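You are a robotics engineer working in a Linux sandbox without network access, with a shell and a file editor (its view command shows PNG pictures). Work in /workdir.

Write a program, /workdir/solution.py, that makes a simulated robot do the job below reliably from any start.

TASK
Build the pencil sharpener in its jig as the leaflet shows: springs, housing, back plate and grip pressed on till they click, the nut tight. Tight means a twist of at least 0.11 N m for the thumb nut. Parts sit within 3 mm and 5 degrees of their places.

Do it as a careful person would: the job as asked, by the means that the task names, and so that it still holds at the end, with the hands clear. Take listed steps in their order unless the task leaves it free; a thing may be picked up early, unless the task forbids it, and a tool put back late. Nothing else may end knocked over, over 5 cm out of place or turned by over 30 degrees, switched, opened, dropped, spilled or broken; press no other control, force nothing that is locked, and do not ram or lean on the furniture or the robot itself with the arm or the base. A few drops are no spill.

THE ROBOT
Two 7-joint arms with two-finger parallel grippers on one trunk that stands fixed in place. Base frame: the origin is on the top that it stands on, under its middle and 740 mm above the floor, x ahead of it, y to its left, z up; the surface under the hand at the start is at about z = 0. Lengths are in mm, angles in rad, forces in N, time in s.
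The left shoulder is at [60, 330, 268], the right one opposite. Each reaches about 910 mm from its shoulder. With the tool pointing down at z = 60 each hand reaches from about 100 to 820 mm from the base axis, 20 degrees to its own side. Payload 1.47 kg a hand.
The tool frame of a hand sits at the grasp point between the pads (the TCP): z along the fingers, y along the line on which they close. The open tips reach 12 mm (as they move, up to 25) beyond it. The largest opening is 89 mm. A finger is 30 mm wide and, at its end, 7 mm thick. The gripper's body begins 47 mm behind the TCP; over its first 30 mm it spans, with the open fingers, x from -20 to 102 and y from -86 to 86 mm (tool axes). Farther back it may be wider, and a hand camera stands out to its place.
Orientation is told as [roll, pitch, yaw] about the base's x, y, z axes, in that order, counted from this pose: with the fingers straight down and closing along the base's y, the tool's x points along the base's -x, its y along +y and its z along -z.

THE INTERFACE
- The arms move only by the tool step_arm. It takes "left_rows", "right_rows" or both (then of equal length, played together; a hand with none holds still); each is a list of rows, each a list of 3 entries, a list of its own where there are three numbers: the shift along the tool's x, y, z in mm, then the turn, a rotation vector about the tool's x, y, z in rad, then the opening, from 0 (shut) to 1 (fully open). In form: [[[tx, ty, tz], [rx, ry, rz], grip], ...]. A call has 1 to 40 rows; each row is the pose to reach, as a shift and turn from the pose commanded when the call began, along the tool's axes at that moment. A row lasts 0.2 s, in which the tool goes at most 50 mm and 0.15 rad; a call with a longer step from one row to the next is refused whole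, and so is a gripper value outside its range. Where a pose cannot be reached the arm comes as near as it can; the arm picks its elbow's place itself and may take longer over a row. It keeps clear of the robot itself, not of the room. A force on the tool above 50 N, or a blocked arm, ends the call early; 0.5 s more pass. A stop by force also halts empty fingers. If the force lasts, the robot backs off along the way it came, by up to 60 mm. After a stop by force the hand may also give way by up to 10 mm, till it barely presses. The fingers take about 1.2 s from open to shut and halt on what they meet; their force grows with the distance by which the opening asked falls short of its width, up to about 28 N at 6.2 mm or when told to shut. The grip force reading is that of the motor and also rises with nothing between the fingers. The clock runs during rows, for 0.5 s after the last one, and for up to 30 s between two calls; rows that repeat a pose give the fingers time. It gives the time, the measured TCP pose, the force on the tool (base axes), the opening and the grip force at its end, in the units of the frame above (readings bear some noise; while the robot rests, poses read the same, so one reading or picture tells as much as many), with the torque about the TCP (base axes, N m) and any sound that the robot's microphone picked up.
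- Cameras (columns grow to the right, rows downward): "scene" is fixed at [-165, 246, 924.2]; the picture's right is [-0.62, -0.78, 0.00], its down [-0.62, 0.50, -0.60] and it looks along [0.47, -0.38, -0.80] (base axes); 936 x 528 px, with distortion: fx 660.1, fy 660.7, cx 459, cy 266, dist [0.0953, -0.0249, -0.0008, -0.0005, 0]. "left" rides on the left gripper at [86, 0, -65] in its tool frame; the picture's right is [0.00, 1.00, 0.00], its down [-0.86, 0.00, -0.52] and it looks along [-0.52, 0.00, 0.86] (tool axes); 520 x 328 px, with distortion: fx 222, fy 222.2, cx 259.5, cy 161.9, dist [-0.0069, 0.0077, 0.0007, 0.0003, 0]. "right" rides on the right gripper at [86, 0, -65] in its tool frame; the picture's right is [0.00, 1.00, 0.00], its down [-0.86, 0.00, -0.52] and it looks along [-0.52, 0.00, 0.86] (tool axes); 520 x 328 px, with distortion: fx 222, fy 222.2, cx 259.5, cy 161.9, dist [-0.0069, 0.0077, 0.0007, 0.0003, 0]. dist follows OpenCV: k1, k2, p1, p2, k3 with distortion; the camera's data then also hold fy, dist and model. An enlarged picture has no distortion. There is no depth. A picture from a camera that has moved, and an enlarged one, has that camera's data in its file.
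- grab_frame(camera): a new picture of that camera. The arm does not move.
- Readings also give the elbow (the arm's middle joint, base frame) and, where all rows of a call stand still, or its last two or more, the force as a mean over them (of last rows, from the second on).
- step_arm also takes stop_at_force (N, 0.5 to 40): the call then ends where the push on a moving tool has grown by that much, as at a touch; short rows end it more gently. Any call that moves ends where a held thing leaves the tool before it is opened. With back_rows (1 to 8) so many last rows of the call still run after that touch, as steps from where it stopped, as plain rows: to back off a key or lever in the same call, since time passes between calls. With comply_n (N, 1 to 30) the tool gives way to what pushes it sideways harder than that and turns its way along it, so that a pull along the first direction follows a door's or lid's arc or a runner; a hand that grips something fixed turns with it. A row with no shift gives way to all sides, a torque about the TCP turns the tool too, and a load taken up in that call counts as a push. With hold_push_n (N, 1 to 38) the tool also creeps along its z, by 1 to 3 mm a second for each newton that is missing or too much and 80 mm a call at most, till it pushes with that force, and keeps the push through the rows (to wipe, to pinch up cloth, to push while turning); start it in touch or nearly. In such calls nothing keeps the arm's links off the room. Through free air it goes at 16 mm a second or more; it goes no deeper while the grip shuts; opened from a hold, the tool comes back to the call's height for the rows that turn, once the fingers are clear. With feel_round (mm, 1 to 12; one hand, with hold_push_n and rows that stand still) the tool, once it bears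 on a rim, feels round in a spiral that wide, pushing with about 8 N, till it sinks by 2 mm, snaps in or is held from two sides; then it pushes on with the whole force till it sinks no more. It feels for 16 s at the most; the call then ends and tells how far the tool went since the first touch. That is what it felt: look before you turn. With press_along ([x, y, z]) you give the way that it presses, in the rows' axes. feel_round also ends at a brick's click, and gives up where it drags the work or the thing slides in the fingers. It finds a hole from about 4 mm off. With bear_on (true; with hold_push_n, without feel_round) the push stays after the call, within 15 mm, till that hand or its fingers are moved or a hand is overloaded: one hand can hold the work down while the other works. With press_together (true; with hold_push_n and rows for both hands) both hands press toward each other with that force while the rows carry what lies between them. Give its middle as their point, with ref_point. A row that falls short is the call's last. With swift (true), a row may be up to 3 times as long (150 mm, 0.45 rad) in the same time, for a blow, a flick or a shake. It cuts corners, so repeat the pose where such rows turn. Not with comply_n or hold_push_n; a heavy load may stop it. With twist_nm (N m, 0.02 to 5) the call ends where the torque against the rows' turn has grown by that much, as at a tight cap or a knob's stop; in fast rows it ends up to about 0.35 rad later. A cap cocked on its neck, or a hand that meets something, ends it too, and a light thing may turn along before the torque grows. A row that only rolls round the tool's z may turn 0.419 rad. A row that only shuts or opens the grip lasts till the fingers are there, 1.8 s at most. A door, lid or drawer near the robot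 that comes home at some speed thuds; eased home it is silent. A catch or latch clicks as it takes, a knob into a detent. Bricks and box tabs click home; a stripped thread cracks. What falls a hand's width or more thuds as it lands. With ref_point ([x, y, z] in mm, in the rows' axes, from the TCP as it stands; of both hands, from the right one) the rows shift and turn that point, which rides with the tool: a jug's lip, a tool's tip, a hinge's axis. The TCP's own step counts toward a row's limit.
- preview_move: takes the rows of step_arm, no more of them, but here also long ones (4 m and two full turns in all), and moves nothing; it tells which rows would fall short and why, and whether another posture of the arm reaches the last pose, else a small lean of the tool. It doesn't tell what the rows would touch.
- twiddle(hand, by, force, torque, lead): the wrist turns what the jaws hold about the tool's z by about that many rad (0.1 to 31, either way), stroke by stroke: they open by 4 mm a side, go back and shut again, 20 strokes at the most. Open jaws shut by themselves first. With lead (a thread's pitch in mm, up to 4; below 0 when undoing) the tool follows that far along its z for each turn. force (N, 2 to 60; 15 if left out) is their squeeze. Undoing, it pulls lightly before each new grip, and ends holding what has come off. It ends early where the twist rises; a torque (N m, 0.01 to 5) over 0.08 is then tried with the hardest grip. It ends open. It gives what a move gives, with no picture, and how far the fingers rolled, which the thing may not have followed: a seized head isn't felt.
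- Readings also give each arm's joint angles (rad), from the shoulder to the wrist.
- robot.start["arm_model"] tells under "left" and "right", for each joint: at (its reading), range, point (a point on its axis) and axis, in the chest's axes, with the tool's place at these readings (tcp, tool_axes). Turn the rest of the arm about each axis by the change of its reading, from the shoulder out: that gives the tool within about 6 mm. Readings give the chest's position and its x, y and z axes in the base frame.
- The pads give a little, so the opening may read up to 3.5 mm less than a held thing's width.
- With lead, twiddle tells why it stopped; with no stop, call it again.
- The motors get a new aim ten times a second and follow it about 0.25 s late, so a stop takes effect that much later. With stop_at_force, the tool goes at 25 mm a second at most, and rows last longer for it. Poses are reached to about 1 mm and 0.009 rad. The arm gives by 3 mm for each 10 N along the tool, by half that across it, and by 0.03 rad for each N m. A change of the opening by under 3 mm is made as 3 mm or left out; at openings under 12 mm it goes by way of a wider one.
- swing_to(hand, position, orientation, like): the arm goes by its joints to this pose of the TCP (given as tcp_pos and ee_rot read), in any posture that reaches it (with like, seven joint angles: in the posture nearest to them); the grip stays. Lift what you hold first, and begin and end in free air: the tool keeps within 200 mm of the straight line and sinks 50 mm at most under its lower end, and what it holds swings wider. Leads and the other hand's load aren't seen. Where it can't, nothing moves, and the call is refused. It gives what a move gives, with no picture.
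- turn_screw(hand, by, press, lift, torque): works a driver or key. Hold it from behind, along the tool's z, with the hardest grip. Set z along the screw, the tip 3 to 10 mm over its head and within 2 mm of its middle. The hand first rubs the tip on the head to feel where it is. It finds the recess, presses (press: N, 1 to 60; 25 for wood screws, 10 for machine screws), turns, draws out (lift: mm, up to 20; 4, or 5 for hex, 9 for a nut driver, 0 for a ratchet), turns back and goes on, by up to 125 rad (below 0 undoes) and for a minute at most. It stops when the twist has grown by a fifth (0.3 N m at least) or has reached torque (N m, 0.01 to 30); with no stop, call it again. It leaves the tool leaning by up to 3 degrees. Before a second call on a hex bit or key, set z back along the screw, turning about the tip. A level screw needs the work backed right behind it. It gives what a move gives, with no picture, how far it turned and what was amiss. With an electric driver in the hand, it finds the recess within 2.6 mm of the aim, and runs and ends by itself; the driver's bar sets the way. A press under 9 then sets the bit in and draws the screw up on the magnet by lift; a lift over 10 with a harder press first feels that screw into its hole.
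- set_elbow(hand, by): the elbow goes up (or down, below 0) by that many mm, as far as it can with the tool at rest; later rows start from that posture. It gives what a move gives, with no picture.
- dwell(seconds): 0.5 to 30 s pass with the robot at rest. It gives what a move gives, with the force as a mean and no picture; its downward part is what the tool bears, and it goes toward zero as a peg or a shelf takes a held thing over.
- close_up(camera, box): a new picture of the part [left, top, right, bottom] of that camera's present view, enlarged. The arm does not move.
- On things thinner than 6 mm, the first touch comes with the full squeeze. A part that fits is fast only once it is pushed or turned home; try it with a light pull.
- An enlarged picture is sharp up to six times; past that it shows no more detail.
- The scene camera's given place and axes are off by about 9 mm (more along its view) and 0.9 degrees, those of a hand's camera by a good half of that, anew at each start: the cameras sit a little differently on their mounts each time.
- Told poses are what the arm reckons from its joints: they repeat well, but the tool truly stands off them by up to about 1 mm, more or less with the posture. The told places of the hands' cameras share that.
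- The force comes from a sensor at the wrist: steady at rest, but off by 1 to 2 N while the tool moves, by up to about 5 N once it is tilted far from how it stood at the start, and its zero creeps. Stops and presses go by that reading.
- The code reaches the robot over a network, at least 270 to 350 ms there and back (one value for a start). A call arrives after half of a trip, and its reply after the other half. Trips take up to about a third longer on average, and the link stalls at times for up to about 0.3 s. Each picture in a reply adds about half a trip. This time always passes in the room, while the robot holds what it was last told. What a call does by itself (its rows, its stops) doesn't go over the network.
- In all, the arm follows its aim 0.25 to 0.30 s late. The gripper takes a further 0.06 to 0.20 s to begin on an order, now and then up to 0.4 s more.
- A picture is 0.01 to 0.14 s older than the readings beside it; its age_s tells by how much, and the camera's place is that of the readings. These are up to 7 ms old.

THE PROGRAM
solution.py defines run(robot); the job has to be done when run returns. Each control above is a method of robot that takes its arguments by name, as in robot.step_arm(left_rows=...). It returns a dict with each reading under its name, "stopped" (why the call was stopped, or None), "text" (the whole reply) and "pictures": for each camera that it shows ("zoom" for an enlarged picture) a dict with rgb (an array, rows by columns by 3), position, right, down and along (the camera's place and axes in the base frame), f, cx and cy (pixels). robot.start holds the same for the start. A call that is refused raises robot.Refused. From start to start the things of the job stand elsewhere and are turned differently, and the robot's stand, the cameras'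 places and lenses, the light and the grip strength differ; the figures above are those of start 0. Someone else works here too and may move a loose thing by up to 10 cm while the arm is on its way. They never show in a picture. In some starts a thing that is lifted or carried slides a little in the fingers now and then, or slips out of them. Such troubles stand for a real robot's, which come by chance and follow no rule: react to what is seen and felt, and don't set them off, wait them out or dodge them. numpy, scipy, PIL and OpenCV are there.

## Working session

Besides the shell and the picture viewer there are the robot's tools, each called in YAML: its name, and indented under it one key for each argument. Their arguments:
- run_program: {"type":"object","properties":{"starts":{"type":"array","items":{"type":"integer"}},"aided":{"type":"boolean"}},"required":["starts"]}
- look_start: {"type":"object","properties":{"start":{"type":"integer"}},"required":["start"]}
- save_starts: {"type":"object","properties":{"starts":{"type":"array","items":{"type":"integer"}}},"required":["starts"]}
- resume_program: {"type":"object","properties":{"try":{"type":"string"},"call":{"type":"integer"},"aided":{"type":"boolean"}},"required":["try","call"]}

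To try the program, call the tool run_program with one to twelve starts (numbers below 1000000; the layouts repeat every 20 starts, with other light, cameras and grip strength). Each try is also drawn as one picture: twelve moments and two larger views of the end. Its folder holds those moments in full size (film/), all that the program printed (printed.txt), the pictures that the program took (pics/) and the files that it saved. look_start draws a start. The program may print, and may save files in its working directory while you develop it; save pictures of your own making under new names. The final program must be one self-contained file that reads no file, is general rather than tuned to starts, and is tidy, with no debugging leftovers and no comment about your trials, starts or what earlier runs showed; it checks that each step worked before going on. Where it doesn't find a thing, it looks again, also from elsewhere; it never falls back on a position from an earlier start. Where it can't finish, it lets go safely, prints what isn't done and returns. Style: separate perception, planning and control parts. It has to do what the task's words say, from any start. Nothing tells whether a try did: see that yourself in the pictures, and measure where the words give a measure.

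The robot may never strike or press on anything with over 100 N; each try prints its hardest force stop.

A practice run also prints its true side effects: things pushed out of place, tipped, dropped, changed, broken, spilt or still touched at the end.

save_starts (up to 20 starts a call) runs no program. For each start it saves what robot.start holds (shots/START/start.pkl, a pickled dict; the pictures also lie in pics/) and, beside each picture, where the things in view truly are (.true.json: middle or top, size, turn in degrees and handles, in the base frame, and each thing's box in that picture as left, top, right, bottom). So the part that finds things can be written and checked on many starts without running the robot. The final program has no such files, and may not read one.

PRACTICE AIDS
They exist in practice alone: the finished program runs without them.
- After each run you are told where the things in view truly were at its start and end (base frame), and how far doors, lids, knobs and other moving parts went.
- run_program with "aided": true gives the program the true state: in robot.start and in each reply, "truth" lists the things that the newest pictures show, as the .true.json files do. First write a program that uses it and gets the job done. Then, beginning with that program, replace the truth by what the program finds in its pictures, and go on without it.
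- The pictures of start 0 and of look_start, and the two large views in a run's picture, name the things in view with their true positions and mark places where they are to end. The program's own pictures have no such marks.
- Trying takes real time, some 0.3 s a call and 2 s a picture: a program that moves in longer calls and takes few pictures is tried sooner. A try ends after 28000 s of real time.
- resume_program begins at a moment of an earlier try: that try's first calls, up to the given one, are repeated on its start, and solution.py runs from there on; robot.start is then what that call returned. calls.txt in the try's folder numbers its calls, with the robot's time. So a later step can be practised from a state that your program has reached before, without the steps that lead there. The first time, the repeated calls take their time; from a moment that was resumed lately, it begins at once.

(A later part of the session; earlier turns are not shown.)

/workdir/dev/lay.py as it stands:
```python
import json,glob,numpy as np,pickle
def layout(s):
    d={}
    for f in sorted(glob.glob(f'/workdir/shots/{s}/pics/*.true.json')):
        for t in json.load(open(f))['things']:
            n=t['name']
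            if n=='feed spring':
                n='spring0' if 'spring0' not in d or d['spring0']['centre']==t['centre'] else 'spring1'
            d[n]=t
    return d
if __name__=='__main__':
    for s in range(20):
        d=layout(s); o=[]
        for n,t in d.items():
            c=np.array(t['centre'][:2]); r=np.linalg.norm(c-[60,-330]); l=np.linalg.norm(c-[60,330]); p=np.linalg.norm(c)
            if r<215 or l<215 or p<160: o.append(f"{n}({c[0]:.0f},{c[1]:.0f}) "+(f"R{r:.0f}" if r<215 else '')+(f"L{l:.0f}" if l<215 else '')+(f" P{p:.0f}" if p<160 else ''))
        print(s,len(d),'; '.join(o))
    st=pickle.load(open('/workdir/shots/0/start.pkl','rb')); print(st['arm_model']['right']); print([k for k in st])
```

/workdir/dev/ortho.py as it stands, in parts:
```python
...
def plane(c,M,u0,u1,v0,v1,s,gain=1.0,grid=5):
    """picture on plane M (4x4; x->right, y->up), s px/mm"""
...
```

```bash
cd /workdir; cat dev/x1.py; ls pics shots/3 shots/3/pics
```

```text
import numpy as np, cv2, time, pickle, os
from scipy.spatial.transform import Rotation as Rot
R0=np.diag([-1.,1,-1])
def T(R=np.eye(3),p=(0,0,0)):
    M=np.eye(4);M[:3,:3]=R;M[:3,3]=p;return M
def down(p,yaw=0,pitch=0,roll=0): return T(Rot.from_euler('xyz',[roll,pitch,yaw]).as_matrix()@R0,p)
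def inv(M): return np.linalg.inv(M)
class Kin:
    def __init__(s,m,chest):
        s.at=np.array(m['at']); s.lim=np.array(m['range']); s.pt=np.array(m['point'])+chest; s.ax=np.array(m['axis']); s.ax/=np.linalg.norm(s.ax,axis=1)[:,None]
        s.M=T(Rot.from_matrix(np.array(m['tool_axes']).T).as_matrix(),np.array(m['tcp'])+chest)
    def fk(s,q):
        n=len(q); R=np.tile(np.eye(3),(n,1,1)); t=np.zeros((n,3)); P=[];A=[]
        for j in range(7):
            p=R@s.pt[j]+t; P.append(p); A.append(R@s.ax[j])
            R=R@Rot.from_rotvec(np.outer(q[:,j]-s.at[j],s.ax[j])).as_matrix(); t=p-R@s.pt[j]
        return R@s.M[:3,:3],R@s.M[:3,3]+t,np.stack(P,1),np.stack(A,1)
    def ik(s,G,q):
        q=q.copy()
        for it in range(40):
            R,p,P,A=s.fk(q)
            e=np.c_[G[:3,3]-p,300*Rot.from_matrix(G[:3,:3]@R.transpose(0,2,1)).as_rotvec()]
            J=np.concatenate([np.cross(A,p[:,None]-P),300*A],2).transpose(0,2,1); J[:,:,2]=0
            d=(J.transpose(0,2,1)@np.linalg.solve(J@J.transpose(0,2,1)+100*np.eye(6),e[...,None]))[...,0]
            q+=d/np.maximum(1,np.abs(d).max(1,keepdims=True)/.5)
        q=(q-s.lim.mean(1)+np.pi)%(2*np.pi)+s.lim.mean(1)-np.pi
        ok=(np.linalg.norm(e,axis=1)<1)&(q>s.lim[:,0]+.03).all(1)&(q<s.lim[:,1]-.03).all(1)
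        return q[ok]
    def best(s,G):
        d=G[:3,3]-s.pt[0]; az=np.arctan2(d[1],d[0])*s.ax[0,2]
        seeds=np.array([[az-j3,.3,j3,2.2,0,.8,j7] for j3 in [0,.3,-.3,.6,-.6,1,-1] for j7 in [-2,0,2]])
        q=s.ik(G,seeds)
        if not len(q): return None
        c=np.abs(q[:,2])+np.abs(q[:,4])+5*np.maximum(0,np.abs(q[:,6])-2.8)
        return q[c.argmin()]
class X:
    def __init__(s,robot):
        s.r=robot; s.last=robot.start; s.log=[]
        s.kin={h:Kin(robot.start['arm_model'][h],np.array(robot.start['chest position'])) for h in ['left','right']}
        s.truth={}; s.note(robot.start)
    def note(s,r):
        k=0
        for t in r.get('truth',[]):
            n=t['name']
            if n=='feed spring': n+=str(k); k+=1
            s.truth[n]=t
    def pose(s,h): return T(Rot.from_euler('xyz',s.last[h+'_ee_rot']).as_matrix()@R0,s.last[h+'_tcp_pos'])
    def move(s,h,G,grip=1.0,step=40,**k):
        P=s.pose(h); D=inv(P)@G
        rv=Rot.from_matrix(D[:3,:3]).as_rotvec()
        n=int(max(1,np.ceil(np.linalg.norm(D[:3,3])/step),np.ceil(np.linalg.norm(rv)/0.13)))
        rows=[[(D[:3,3]*i/n).tolist(),(rv*i/n).tolist(),grip] for i in range(1,n+1)]
        s.last=s.r.step_arm(**{h+'_rows':rows},**k); s.rep(h,G,'move')
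        return s.last
    def rep(s,h,G,w):
        E=inv(G)@s.pose(h)
        print(h,w,'t',s.last['time_s'],'err',E[:3,3].round(1),Rot.from_matrix(E[:3,:3]).as_rotvec().round(3),s.last['stopped'],s.last[h+'_joint angles'])
    def swing(s,h,G):
        q=s.kin[h].best(G)
        if q is None: print('no ik'); return False
        try:
            s.last=s.r.swing_to(hand=h,position=G[:3,3].tolist(),orientation=Rot.from_matrix(G[:3,:3]@R0).as_euler('xyz').tolist(),like=q.tolist())
        except s.r.Refused as e:
            print('refused',e); return False
        s.rep(h,G,'swing'); return True
    def shot(s,h,p,rad,name):
        P=s.pose(h); c=P@np.array([86,0,-65,1.]); R=P[:3,:3]@np.array([[0,-.856,-.517],[1,0,0],[0,-.517,.856]])
        q=R.T@(np.array(p)-c[:3]); u=259.5+222*q[0]/q[2]; v=161.9+222*q[1]/q[2]; w=max(222*rad/q[2],27)
        r=s.r.close_up(camera=h,box=[max(0,u-w*1.585),max(0,v-w),min(520,u+w*1.585),min(328,v+w)])
        s.keep(r,'zoom',h,name)
    def keep(s,r,k,h,name):
        pic=r['pictures'][k]; pic['tool']=s.pose(h) if h!='scene' else None; pic['name']=name; pic['hand']=h; pic['truth']=r.get('truth'); pic['q']=s.last.get(h+'_joint angles')
        s.log.append(pic); s.note(r)
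    def wide(s,h,name='wide'): s.keep(s.r.grab_frame(camera=h),h,h,name)
    def look(s,h,p,yaw,height,rad,name,pitch=0,ahead=0):
        G=down([0,0,0],yaw,pitch); R=G[:3,:3]; a=R@np.array([-np.sin(.543+ahead),0,np.cos(.543+ahead)]); c=R@np.array([86,0,-65])
        d=(height+c[2]-p[2])/-a[2]
        G[:3,3]=np.array(p)-a*d-c
        if not s.swing(h,G): return False
        s.last=s.r.dwell(seconds=.5)
        if rad: s.shot(h,p,rad,name)
        else: s.wide(h,name)
        return True
    def dump(s,n): pickle.dump(s.log,open(n,'wb'))
def swing_any(x,h,G):
    k=x.kin[h]; rng=np.random.default_rng(0); q0=np.array(x.last[h+'_joint angles'])
    seeds=q0+rng.normal(0,1,(200,7))*[.7,.5,.6,.6,2,1,2]
    q=k.ik(G,seeds)
    if not len(q): print('no ik'); return False
    R,p,P,A=k.fk(q)
    c=np.abs(q-q0)@[1,1,1,1,.4,.4,.1]+np.maximum(0,450-P[:,3,2])/50
    try:
        x.last=x.r.swing_to(hand=h,position=G[:3,3].tolist(),orientation=Rot.from_matrix(G[:3,:3]@R0).as_euler('xyz').tolist(),like=q[c.argmin()].tolist())
    except x.r.Refused as e:
        print('refused',e); return False
    x.rep(h,G,'swing'); return True
def scene_shot(x,p,rad,name,h):
    c=x.r.start['pictures']['scene']; q=np.array([c['right'],c['down'],c['along']])@(np.array(p)-c['position'])
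    uv,_=cv2.projectPoints(q[None],np.zeros(3),np.zeros(3),np.array([[c['f'],0,c['cx']],[0,c['fy'],c['cy']],[0,0,1]]),c['dist']); u,v=uv[0,0]
    w=max(c['f']*rad/q[2],44)
    r=x.r.close_up(camera='scene',box=[max(0,u-w*1.77),max(0,v-w),min(936,u+w*1.77),min(528,v+w)]); x.keep(r,'zoom',h,name); x.log[-1]['hand']='scene'; x.log[-1]['grip']=x.last[h+'_grip_width']
def show_pose(x,h,mode,off=0):
    c=x.r.start['pictures']['scene']; P=np.array([250.,-20,500]); a=P-c['position']; a/=np.linalg.norm(a)
    z=np.array([0,-1. if h=='left' else 1.,0]); z-=a*(a@z); z/=np.linalg.norm(z)
    R=np.c_[a,np.cross(z,a),z]
    if mode=='y': R=R@Rot.from_rotvec([0,0,np.pi/2]).as_matrix()
    if mode=='u': R=R@Rot.from_rotvec([0,-1.0,0]).as_matrix()
    if mode=='d': R=R@Rot.from_rotvec([0,-1.5,0]).as_matrix()
    return T(R,P-R[:,2]*off),P
def show_pose(x,h,mode,off=0):
    c=x.r.start['pictures']['scene']; P=np.array([140.,-170,520]) if h=='left' else np.array([150.,90,520]); a=P-c['position']; a/=np.linalg.norm(a)
    z=np.array([0,-1. if h=='left' else 1.,0]); z-=a*(a@z); z/=np.linalg.norm(z)
    R=np.c_[a,np.cross(z,a),z]
    if mode=='y': R=R@Rot.from_rotvec([0,0,np.pi/2]).as_matrix()
    if mode=='u': R=R@Rot.from_rotvec([0,-.8,0]).as_matrix()@Rot.from_rotvec([0,0,.5]).as_matrix()
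    if mode=='d': R=R@Rot.from_rotvec([0,-1.45,0]).as_matrix()
    return T(R,P-R[:,2]*off),P
def tip(w): return 12+np.sqrt(55**2-(w/2-8.93)**2)-42.04
def grip(x,h,g):
    x.last=x.r.step_arm(**{h+'_rows':[[[0,0,0],[0,0,0],g]]}); print('grip',g,x.last[h+'_grip_width'],x.last[h+'_gripper_force'])
def study(x,h,n,w,zt,rad,off=(0,0),dy=90,modes='xud',zc=None):
    t=x.truth[n]; a=np.radians(t['yaw']); c=np.array(t['centre'][:2])+np.array([[np.cos(a),-np.sin(a)],[np.sin(a),np.cos(a)]])@off
    yaw=a+np.radians(dy); yaw=(yaw+np.pi/2)%np.pi-np.pi/2
    z=zt+tip(w); g=min(1,(w+16)/88.8)
    print('==',n)
    if not x.swing(h,down([*c,200],yaw)): return
    x.wide(h); t=x.truth[n]; c=np.array(t['centre'][:2])+np.array([[np.cos(a),-np.sin(a)],[np.sin(a),np.cos(a)]])@off
    x.move(h,down([*c,110],yaw),g); x.move(h,down([*c,z],yaw),g,step=15); grip(x,h,0)
    x.shot(h,t['centre'],rad,n+' grasp')
    x.move(h,down([*c,z+40],yaw),0,step=10); x.move(h,down([*c,330],yaw),0)
    d=z-t['centre'][2]
    for m in modes:
        G,P=show_pose(x,h,m,d)
        if swing_any(x,h,G): scene_shot(x,P,rad,n+' '+m,h)
    x.swing(h,down([*c,330],yaw)); x.move(h,down([*c,z+30],yaw),0); x.move(h,down([*c,z+.5],yaw),0,step=8,stop_at_force=8); grip(x,h,g); x.move(h,down([*c,200],yaw),g)
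def study(x,h,n,w,zt,rad,off=(0,0),dy=90,modes='xud',zc=None):
    print('==',n)
    def where():
        t=x.truth[n]; a=np.radians(t['yaw']); c=np.array(t['centre'][:2])+np.array([[np.cos(a),-np.sin(a)],[np.sin(a),np.cos(a)]])@off
        yaw=a+np.radians(dy); return t,c,(yaw+np.pi/2)%np.pi-np.pi/2
    z=zt+tip(w); g=min(1,(w+16)/88.8)
    for k in range(2):
        t,c,yaw=where()
        if not x.swing(h,down([*c,130],yaw)): return
        x.wide(h)
    t,c,yaw=where()
    x.move(h,down([*c,110],yaw),g); x.move(h,down([*c,z],yaw),g,step=15); grip(x,h,0)
    x.shot(h,t['centre'],rad,n+' grasp')
    x.move(h,down([*c,z+40],yaw),0,step=10); x.move(h,down([*c,250],yaw),0); H=down([300,-20,400],np.pi/2 if h=='right' else -np.pi/2); x.swing(h,H)
    d=z-t['centre'][2]
    G0,P=show_pose(x,h,'x',d)
    if x.move(h,G0,0,step=25):
        Q=x.pose(h); scene_shot(x,Q[:3,3]+Q[:3,2]*d,rad,n+' x',h)
        for m in modes[1:]:
            G,P=show_pose(x,h,m,d)
            x.move(h,G,0); Q=x.pose(h); scene_shot(x,Q[:3,3]+Q[:3,2]*d,rad,n+' '+m,h)
        x.move(h,G0,0)
    x.move(h,H,0,step=25)
    x.swing(h,down([*c,200],yaw)); x.move(h,down([*c,z+30],yaw),0); x.move(h,down([*c,z+.5],yaw),0,step=8,stop_at_force=8); grip(x,h,g); x.move(h,down([*c,150],yaw),g)
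pics:
l1.png
l2.png
l3.png
m.png
m1.png
m2.png

shots/3:
pics
start.pkl

shots/3/pics:
000_left.json
000_left.png
000_left.true.json
000_right.json
000_right.png
000_right.true.json
000_scene.json
000_scene.png
000_scene.true.json
```

View /workdir/runs/015_start3/film.png

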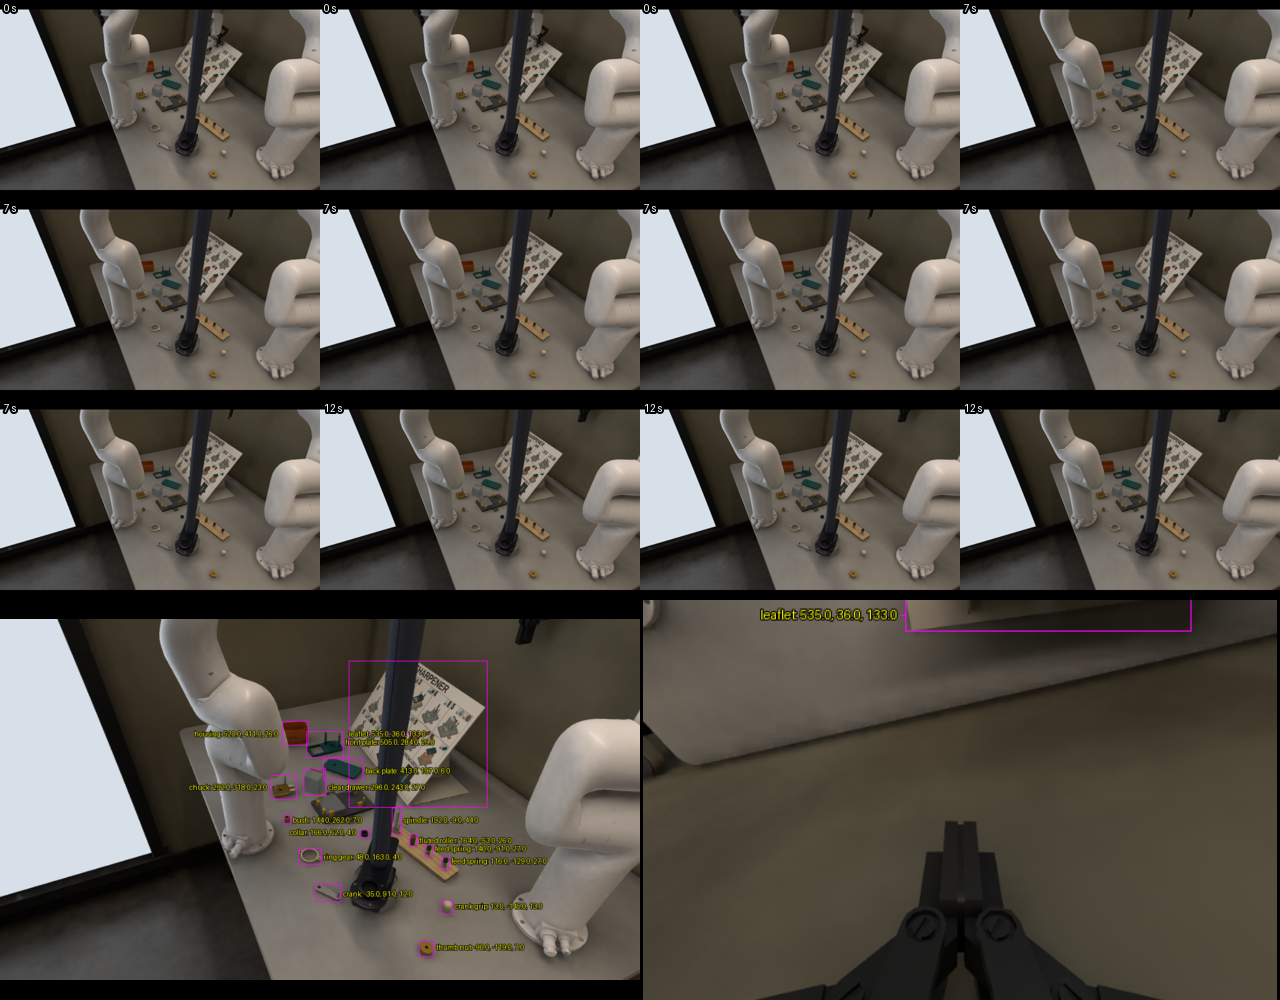

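View /workdir/start0/pics/000_scene.png

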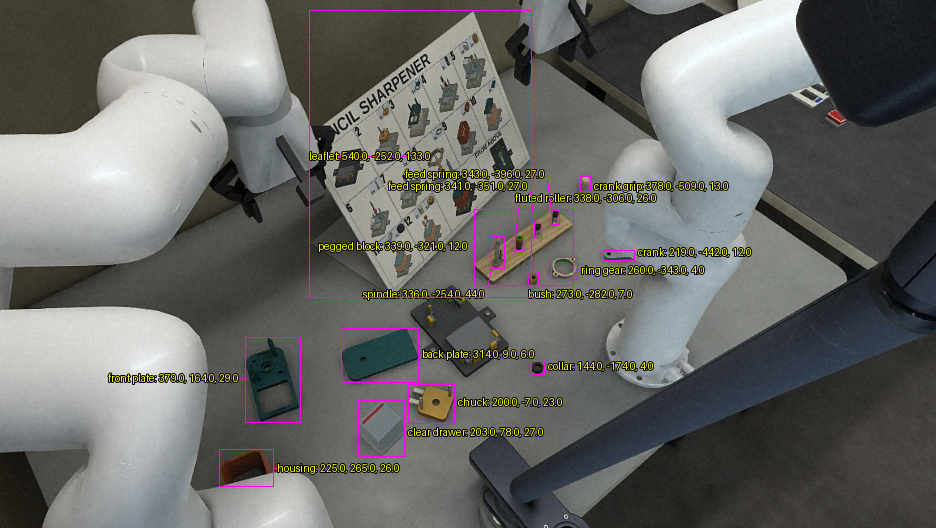

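View /workdir/pics/l1.png

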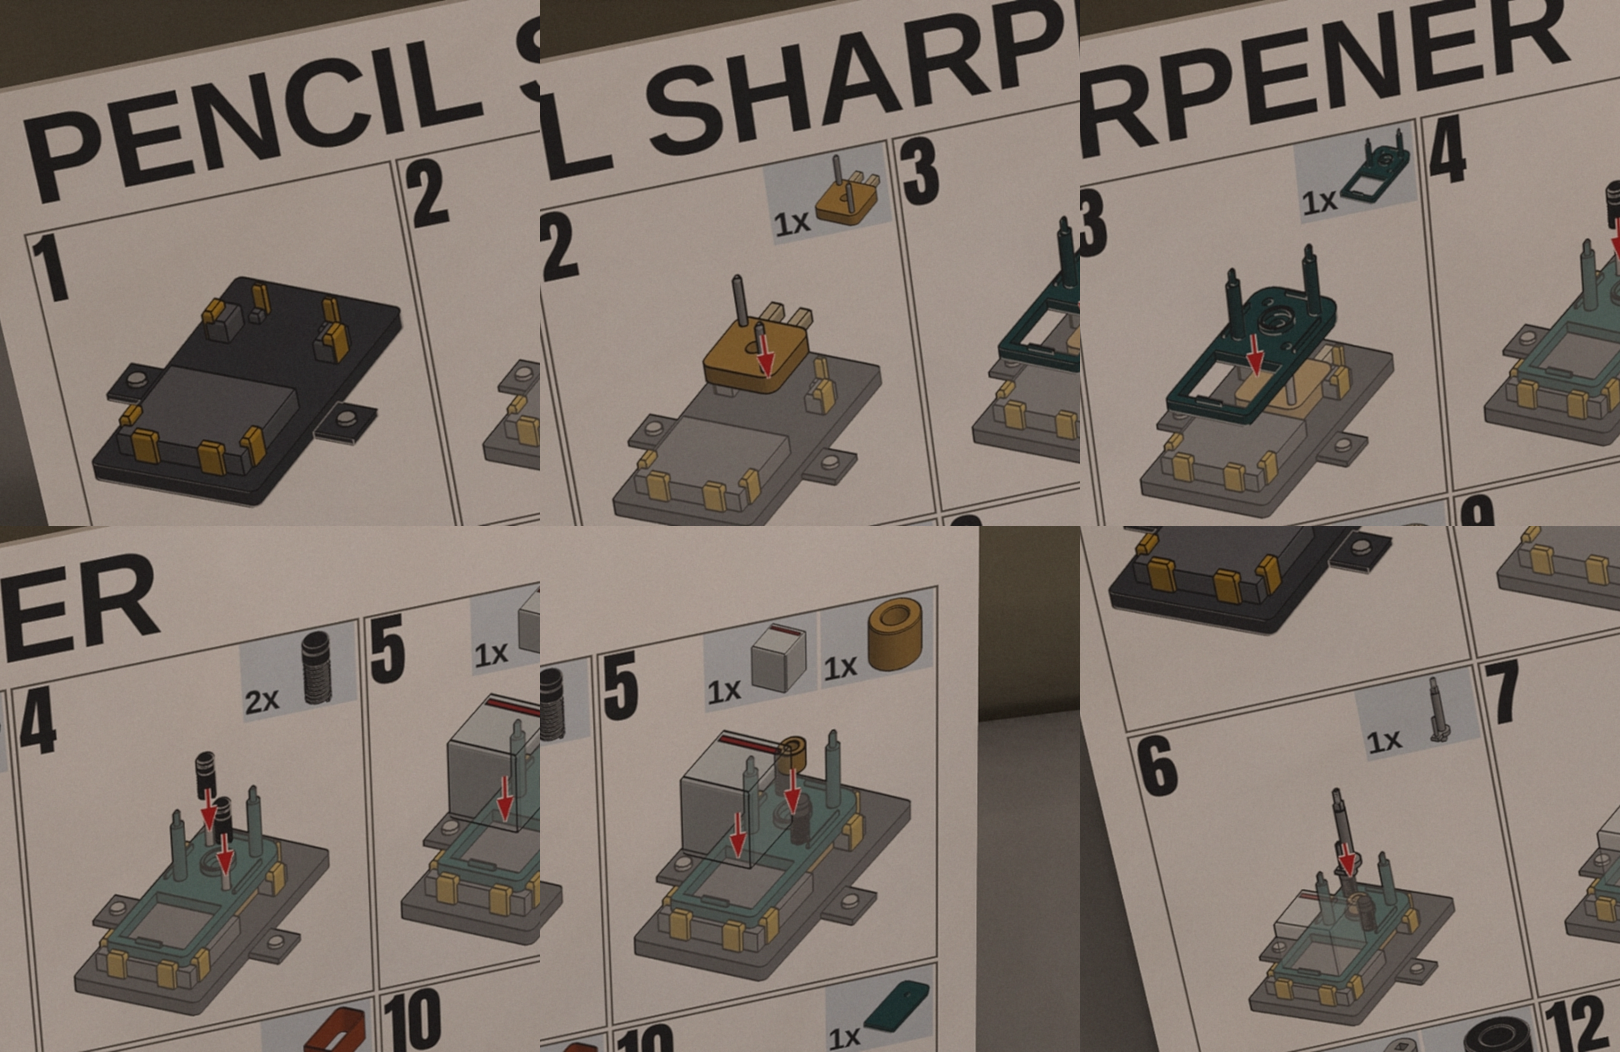

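View /workdir/pics/l2.png

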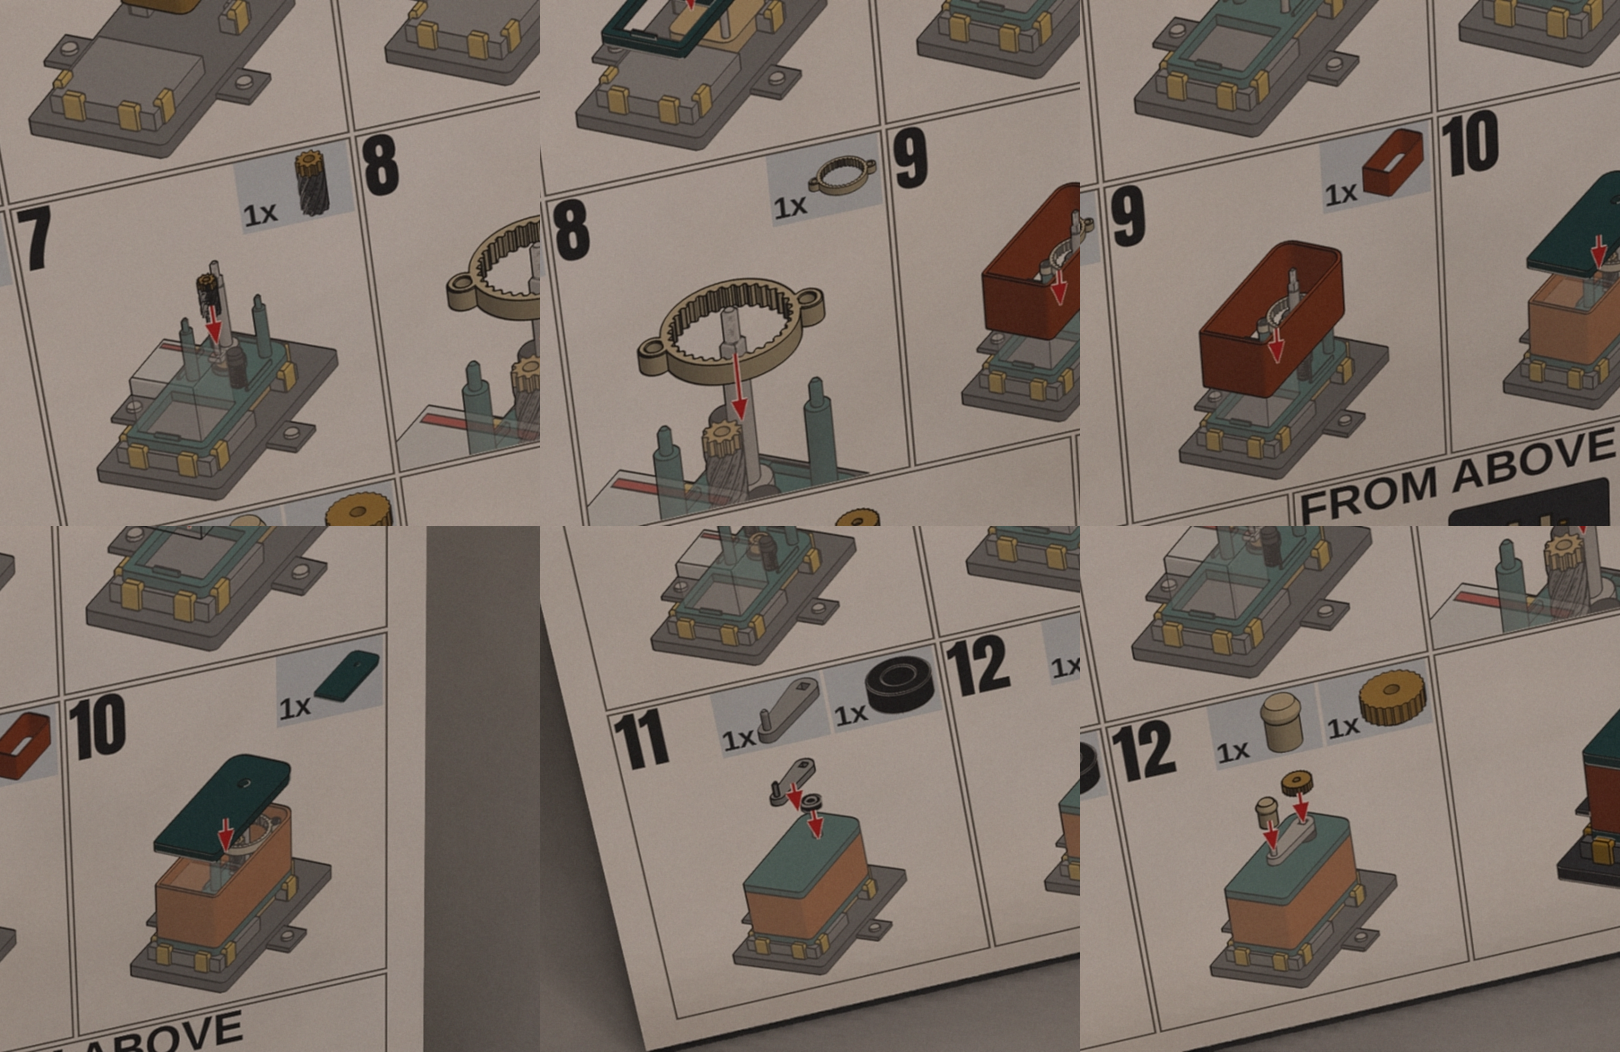

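View /workdir/pics/l3.png

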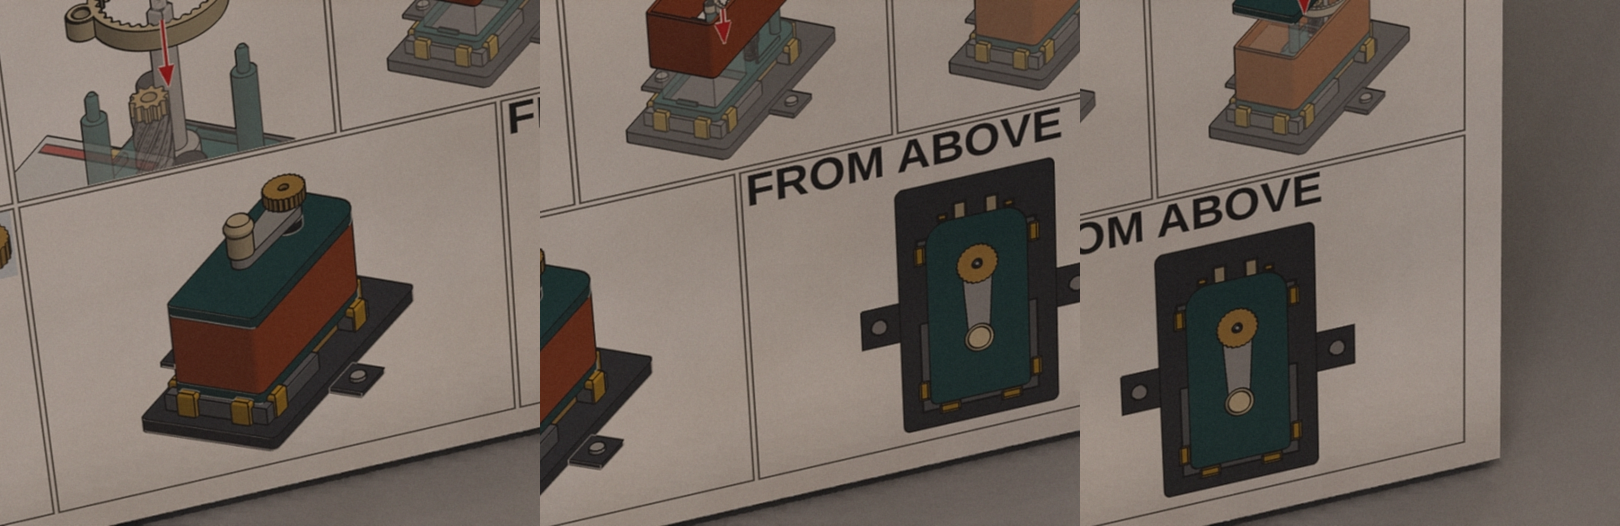

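```bash
cd /workdir
python3 - <<'E'
import sys,pickle,numpy as np; sys.path.insert(0,'dev')
from lay import layout
for s in range(20):
    d=layout(s); st=pickle.load(open(f'shots/{s}/start.pkl','rb'))
    l=d['leaflet']; a=np.radians(l['yaw']); R=np.array([[np.cos(a),-np.sin(a)],[np.sin(a),np.cos(a)]])
    P=np.array([t['centre'][:2] for n,t in d.items() if n!='leaflet']); Q=(P-l['centre'][:2])@R
    print(s,np.round(l['centre'][:2]),l['yaw'],'parts in leaflet frame',Q.min(0).round(),Q.max(0).round(),'L',np.round(st['left_tcp_pos']),'R',np.round(st['right_tcp_pos']),st['left_ee_rot'][2],st['right_ee_rot'][2], 'cam',np.round(st['pictures']['scene']['position']))
print(l)
E
```

```text
0 [ 540. -252.] -76.0 parts in leaflet frame [-578. -365.] [210. -56.] L [462.  33. 268.] R [ 462. -445.  264.] 0.0 -0.002 cam [-165.  246.  924.]
1 [ 586. -147.] -81.0 parts in leaflet frame [-456. -461.] [ 238. -192.] L [459. -59. 224.] R [ 438. -457.  311.] 0.0 0.0 cam [  23.  -58. 1072.]
2 [ 521. -139.] -89.0 parts in leaflet frame [-355. -394.] [ 426. -167.] L [507.  -9. 267.] R [  68. -730.  344.] 0.0 0.0 cam [-231.  247.  940.]
3 [535.  36.] -142.0 parts in leaflet frame [-219. -419.] [ 588. -128.] L [363. 527. 329.] R [512.  34. 256.] 0.0 -0.002 cam [-525.  -58.  664.]
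4 [549. -62.] -89.0 parts in leaflet frame [-313. -450.] [ 469. -148.] L [458. -66. 251.] R [ 400. -500.  319.] -0.001 0.0 cam [ -733. -1319.   980.]
5 [ 521. -139.] -100.0 parts in leaflet frame [-385. -423.] [ 371. -151.] L [462.  16. 292.] R [ 416. -361.  324.] 0.0 0.0 cam [-158.  366.  920.]
6 [ 499. -226.] -77.0 parts in leaflet frame [-500. -461.] [ 269. -158.] L [389. -42. 294.] R [  68. -730.  326.] 0.0 0.0 cam [-208.  320.  908.]
7 [558.  30.] -90.0 parts in leaflet frame [-272. -491.] [ 418. -155.] L [378. 102. 335.] R [ 450. -306.  258.] -0.002 0.0 cam [  26.  -67. 1091.]
8 [ 524. -123.] -84.0 parts in leaflet frame [-427. -397.] [ 353. -196.] L [463.  -2. 336.] R [ 411. -454.  352.] 0.0 0.0 cam [-125.   25. 1014.]
9 [ 516. -199.] -81.0 parts in leaflet frame [-461. -418.] [ 318. -202.] L [389. -52. 310.] R [  69. -730.  323.] -0.002 0.0 cam [-131.  254.  952.]
10 [ 530. -234.] -100.0 parts in leaflet frame [-465. -420.] [ 366. -165.] L [390.  35. 301.] R [ 126. -725.  274.] 0.0 0.0 cam [-190.  333.  964.]
11 [568. -11.] -77.0 parts in leaflet frame [-333. -477.] [ 386. -175.] L [463.  -3. 246.] R [ 347. -479.  354.] 0.0 -0.003 cam [-116.   30. 1031.]
12 [489. -76.] -95.0 parts in leaflet frame [-298. -392.] [ 453. -169.] L [460. -54. 224.] R [  68. -730.  331.] -0.002 0.0 cam [-88.   3. 779.]
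13 [580. -42.] -80.0 parts in leaflet frame [-339. -522.] [ 484. -181.] L [389. -50. 326.] R [  68. -730.  253.] 0.002 0.0 cam [ 130. -847.  941.]
14 [528. -58.] -98.0 parts in leaflet frame [-298. -419.] [480. -46.] L [389. -38. 303.] R [ 420. -484.  249.] -0.002 0.0 cam [  -0.  -65. 1073.]
15 [541. -64.] -81.0 parts in leaflet frame [-322. -419.] [ 434. -107.] L [460. -50. 223.] R [ 361. -530.  320.] 0.0 0.0 cam [ -98.  119. 1064.]
16 [ 534. -263.] -87.0 parts in leaflet frame [-505. -469.] [ 302. -188.] L [463.  -7. 309.] R [  68. -730.  288.] 0.0 0.0 cam [ -52.  -94. 1118.]
17 [ 545. -203.] -107.0 parts in leaflet frame [-310. -515.] [ 406. -155.] L [461.  39. 224.] R [ 229. -693.  298.] 0.0 0.0 cam [  27.  108. 1055.]
18 [ 462. -237.] -101.0 parts in leaflet frame [-390. -388.] [376. -34.] L [463.  -4. 304.] R [  68. -730.  258.] 0.0 0.0 cam [-122.  290.  937.]
19 [510. -20.] -90.0 parts in leaflet frame [-272. -374.] [445. -94.] L [462. -17. 284.] R [ 234. -690.  348.] -0.001 0.0 cam [ -39.   43. 1103.]
{'name': 'leaflet', 'centre': [510.0, -20.0, 133.0], 'size': [420.0, 193.0, 265.0], 'yaw': -90.0, 'tilt': 0, 'foot_top_z': [0.0, 265.0], 'box': [289, 19, 527, 221]}
```

```bash
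cd /workdir; python3 dev/lay.py | cut -c1-420
```

```text
0 16 ring gear(260,-343) R200; collar(144,-174) R177; crank(219,-442) R194; housing(225,265) L177
1 16 chuck(134,-44)  P141; bush(162,-162) R197; ring gear(131,-224) R128; clear drawer(129,44)  P136; collar(215,-284) R162
2 16 chuck(138,-131) R214; bush(138,-225) R131; ring gear(216,-411) R176; clear drawer(125,-54)  P136; collar(231,-295) R175; crank(134,-427) R122
3 16 chuck(252,318) L192; bush(144,262) L108; ring gear(48,163) L167; crank(-35,91)  P97; spring1(116,-129) R209; thumb nut(-90,-119)  P149; crank grip(13,-145) R191 P146
4 16 chuck(101,-163) R172; clear drawer(126,-38)  P132; collar(187,-330) R127; crank(111,-435) R117
5 16 bush(110,-104)  P151; ring gear(139,-233) R125; clear drawer(130,78)  P152; collar(219,-269) R170; crank(184,-456) R177; thumb nut(129,-393) R93
6 16 chuck(113,-67)  P131; bush(122,-236) R113; ring gear(161,-436) R146; clear drawer(114,17)  P115; collar(214,-322) R154; crank(72,-426) R97; housing(233,226) L202
7 16 chuck(137,16)  P138; front plate(135,215) L137; ring gear(71,-223) R108; clear drawer(67,123) L207 P140; collar(222,-189) R215; crank(250,-253) R205; crank grip(139,-388) R98
8 15 front plate(211,184) L210; bush(147,-149) R201; ring gear(137,-243) R116; collar(253,-303) R195
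9 16 chuck(125,-40)  P131; bush(124,-271) R87; ring gear(167,-411) R134; collar(193,-294) R138; housing(163,212) L157
10 16 ring gear(167,-366) R113; clear drawer(143,-9)  P143; collar(214,-299) R157; crank grip(237,-351) R178
11 15 chuck(144,-48)  P152; front plate(179,194) L181; bush(113,-161) R177; collar(157,-259) R120
12 16 chuck(95,-82)  P125; bush(102,-201) R136; ring gear(148,-403) R114; collar(135,-285) R87; thumb nut(73,-432) R103; crank grip(159,-502) R198
13 15 ring gear(230,-420) R192; collar(201,-338) R141; crank(121,-447) R132; thumb nut(143,-521) R208
14 16 chuck(129,-24)  P131; ring gear(118,-207) R136; collar(231,-319) R171; housing(268,279) L214
15 15 chuck(134,-144) R200; front plate(150,137) L213; bush(182,-279) R132; clear drawer(139,-38)  P144; collar(145,-241) R123
16 16 chuck(123,-51)  P133; bush(131,-281) R86; ring gear(182,-389) R136; collar(230,-309) R171; crank(76,-482) R153; housing(218,226) L189
17 16 bush(174,-197) R175; ring gear(209,-356) R151; clear drawer(139,50)  P148; collar(228,-292) R172; crank(113,-412) R98; housing(120,167) L174; crank grip(176,-455) R171
18 16 chuck(117,-83)  P143; bush(94,-225) R110; spindle(269,-304) R211; ring gear(166,-389) R121; clear drawer(113,-5)  P113; collar(151,-329) R91; crank(175,-493) R199; housing(156,220) L146
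19 16 collar(136,-237) R120; crank(159,-326) R99; thumb nut(136,-413) R113
{'at': [-1.29311, -0.33318, 0.90583, 2.13628, 0.27629, 1.22732, 2.633], 'range': [[-3.05433, 3.05433], [-2.02458, 2.05949], [-3.05433, 3.05433], [-0.05236, 3.15905], [-3.05433, 3.05433], [-1.65806, 3.10669], [-3.05433, 3.05433]], 'point': [[60.0, -330.0, 0.0], [60.0, -330.0, 0.0], [33.7, -237.8, 276.9], [81.8, -256.0, 287.5], [395.6, -407.2, 242.6], [395.6, -407.2, 242.6], [462.0, -444.4, 145.7]], 'axis': [[0.0, 0.0,
['stopped', 'text', 'time_s', 'left_tcp_pos', 'left_ee_rot', 'left_ft_force', 'left_ft_torque', 'left_grip_width', 'left_gripper_force', 'left_joint angles', 'left_elbow', 'right_tcp_pos', 'right_ee_rot', 'right_ft_force', 'right_ft_torque', 'right_grip_width', 'right_gripper_force', 'right_joint angles', 'right_elbow', 'chest position', 'chest axes', 'pictures', 'arm_model']
```

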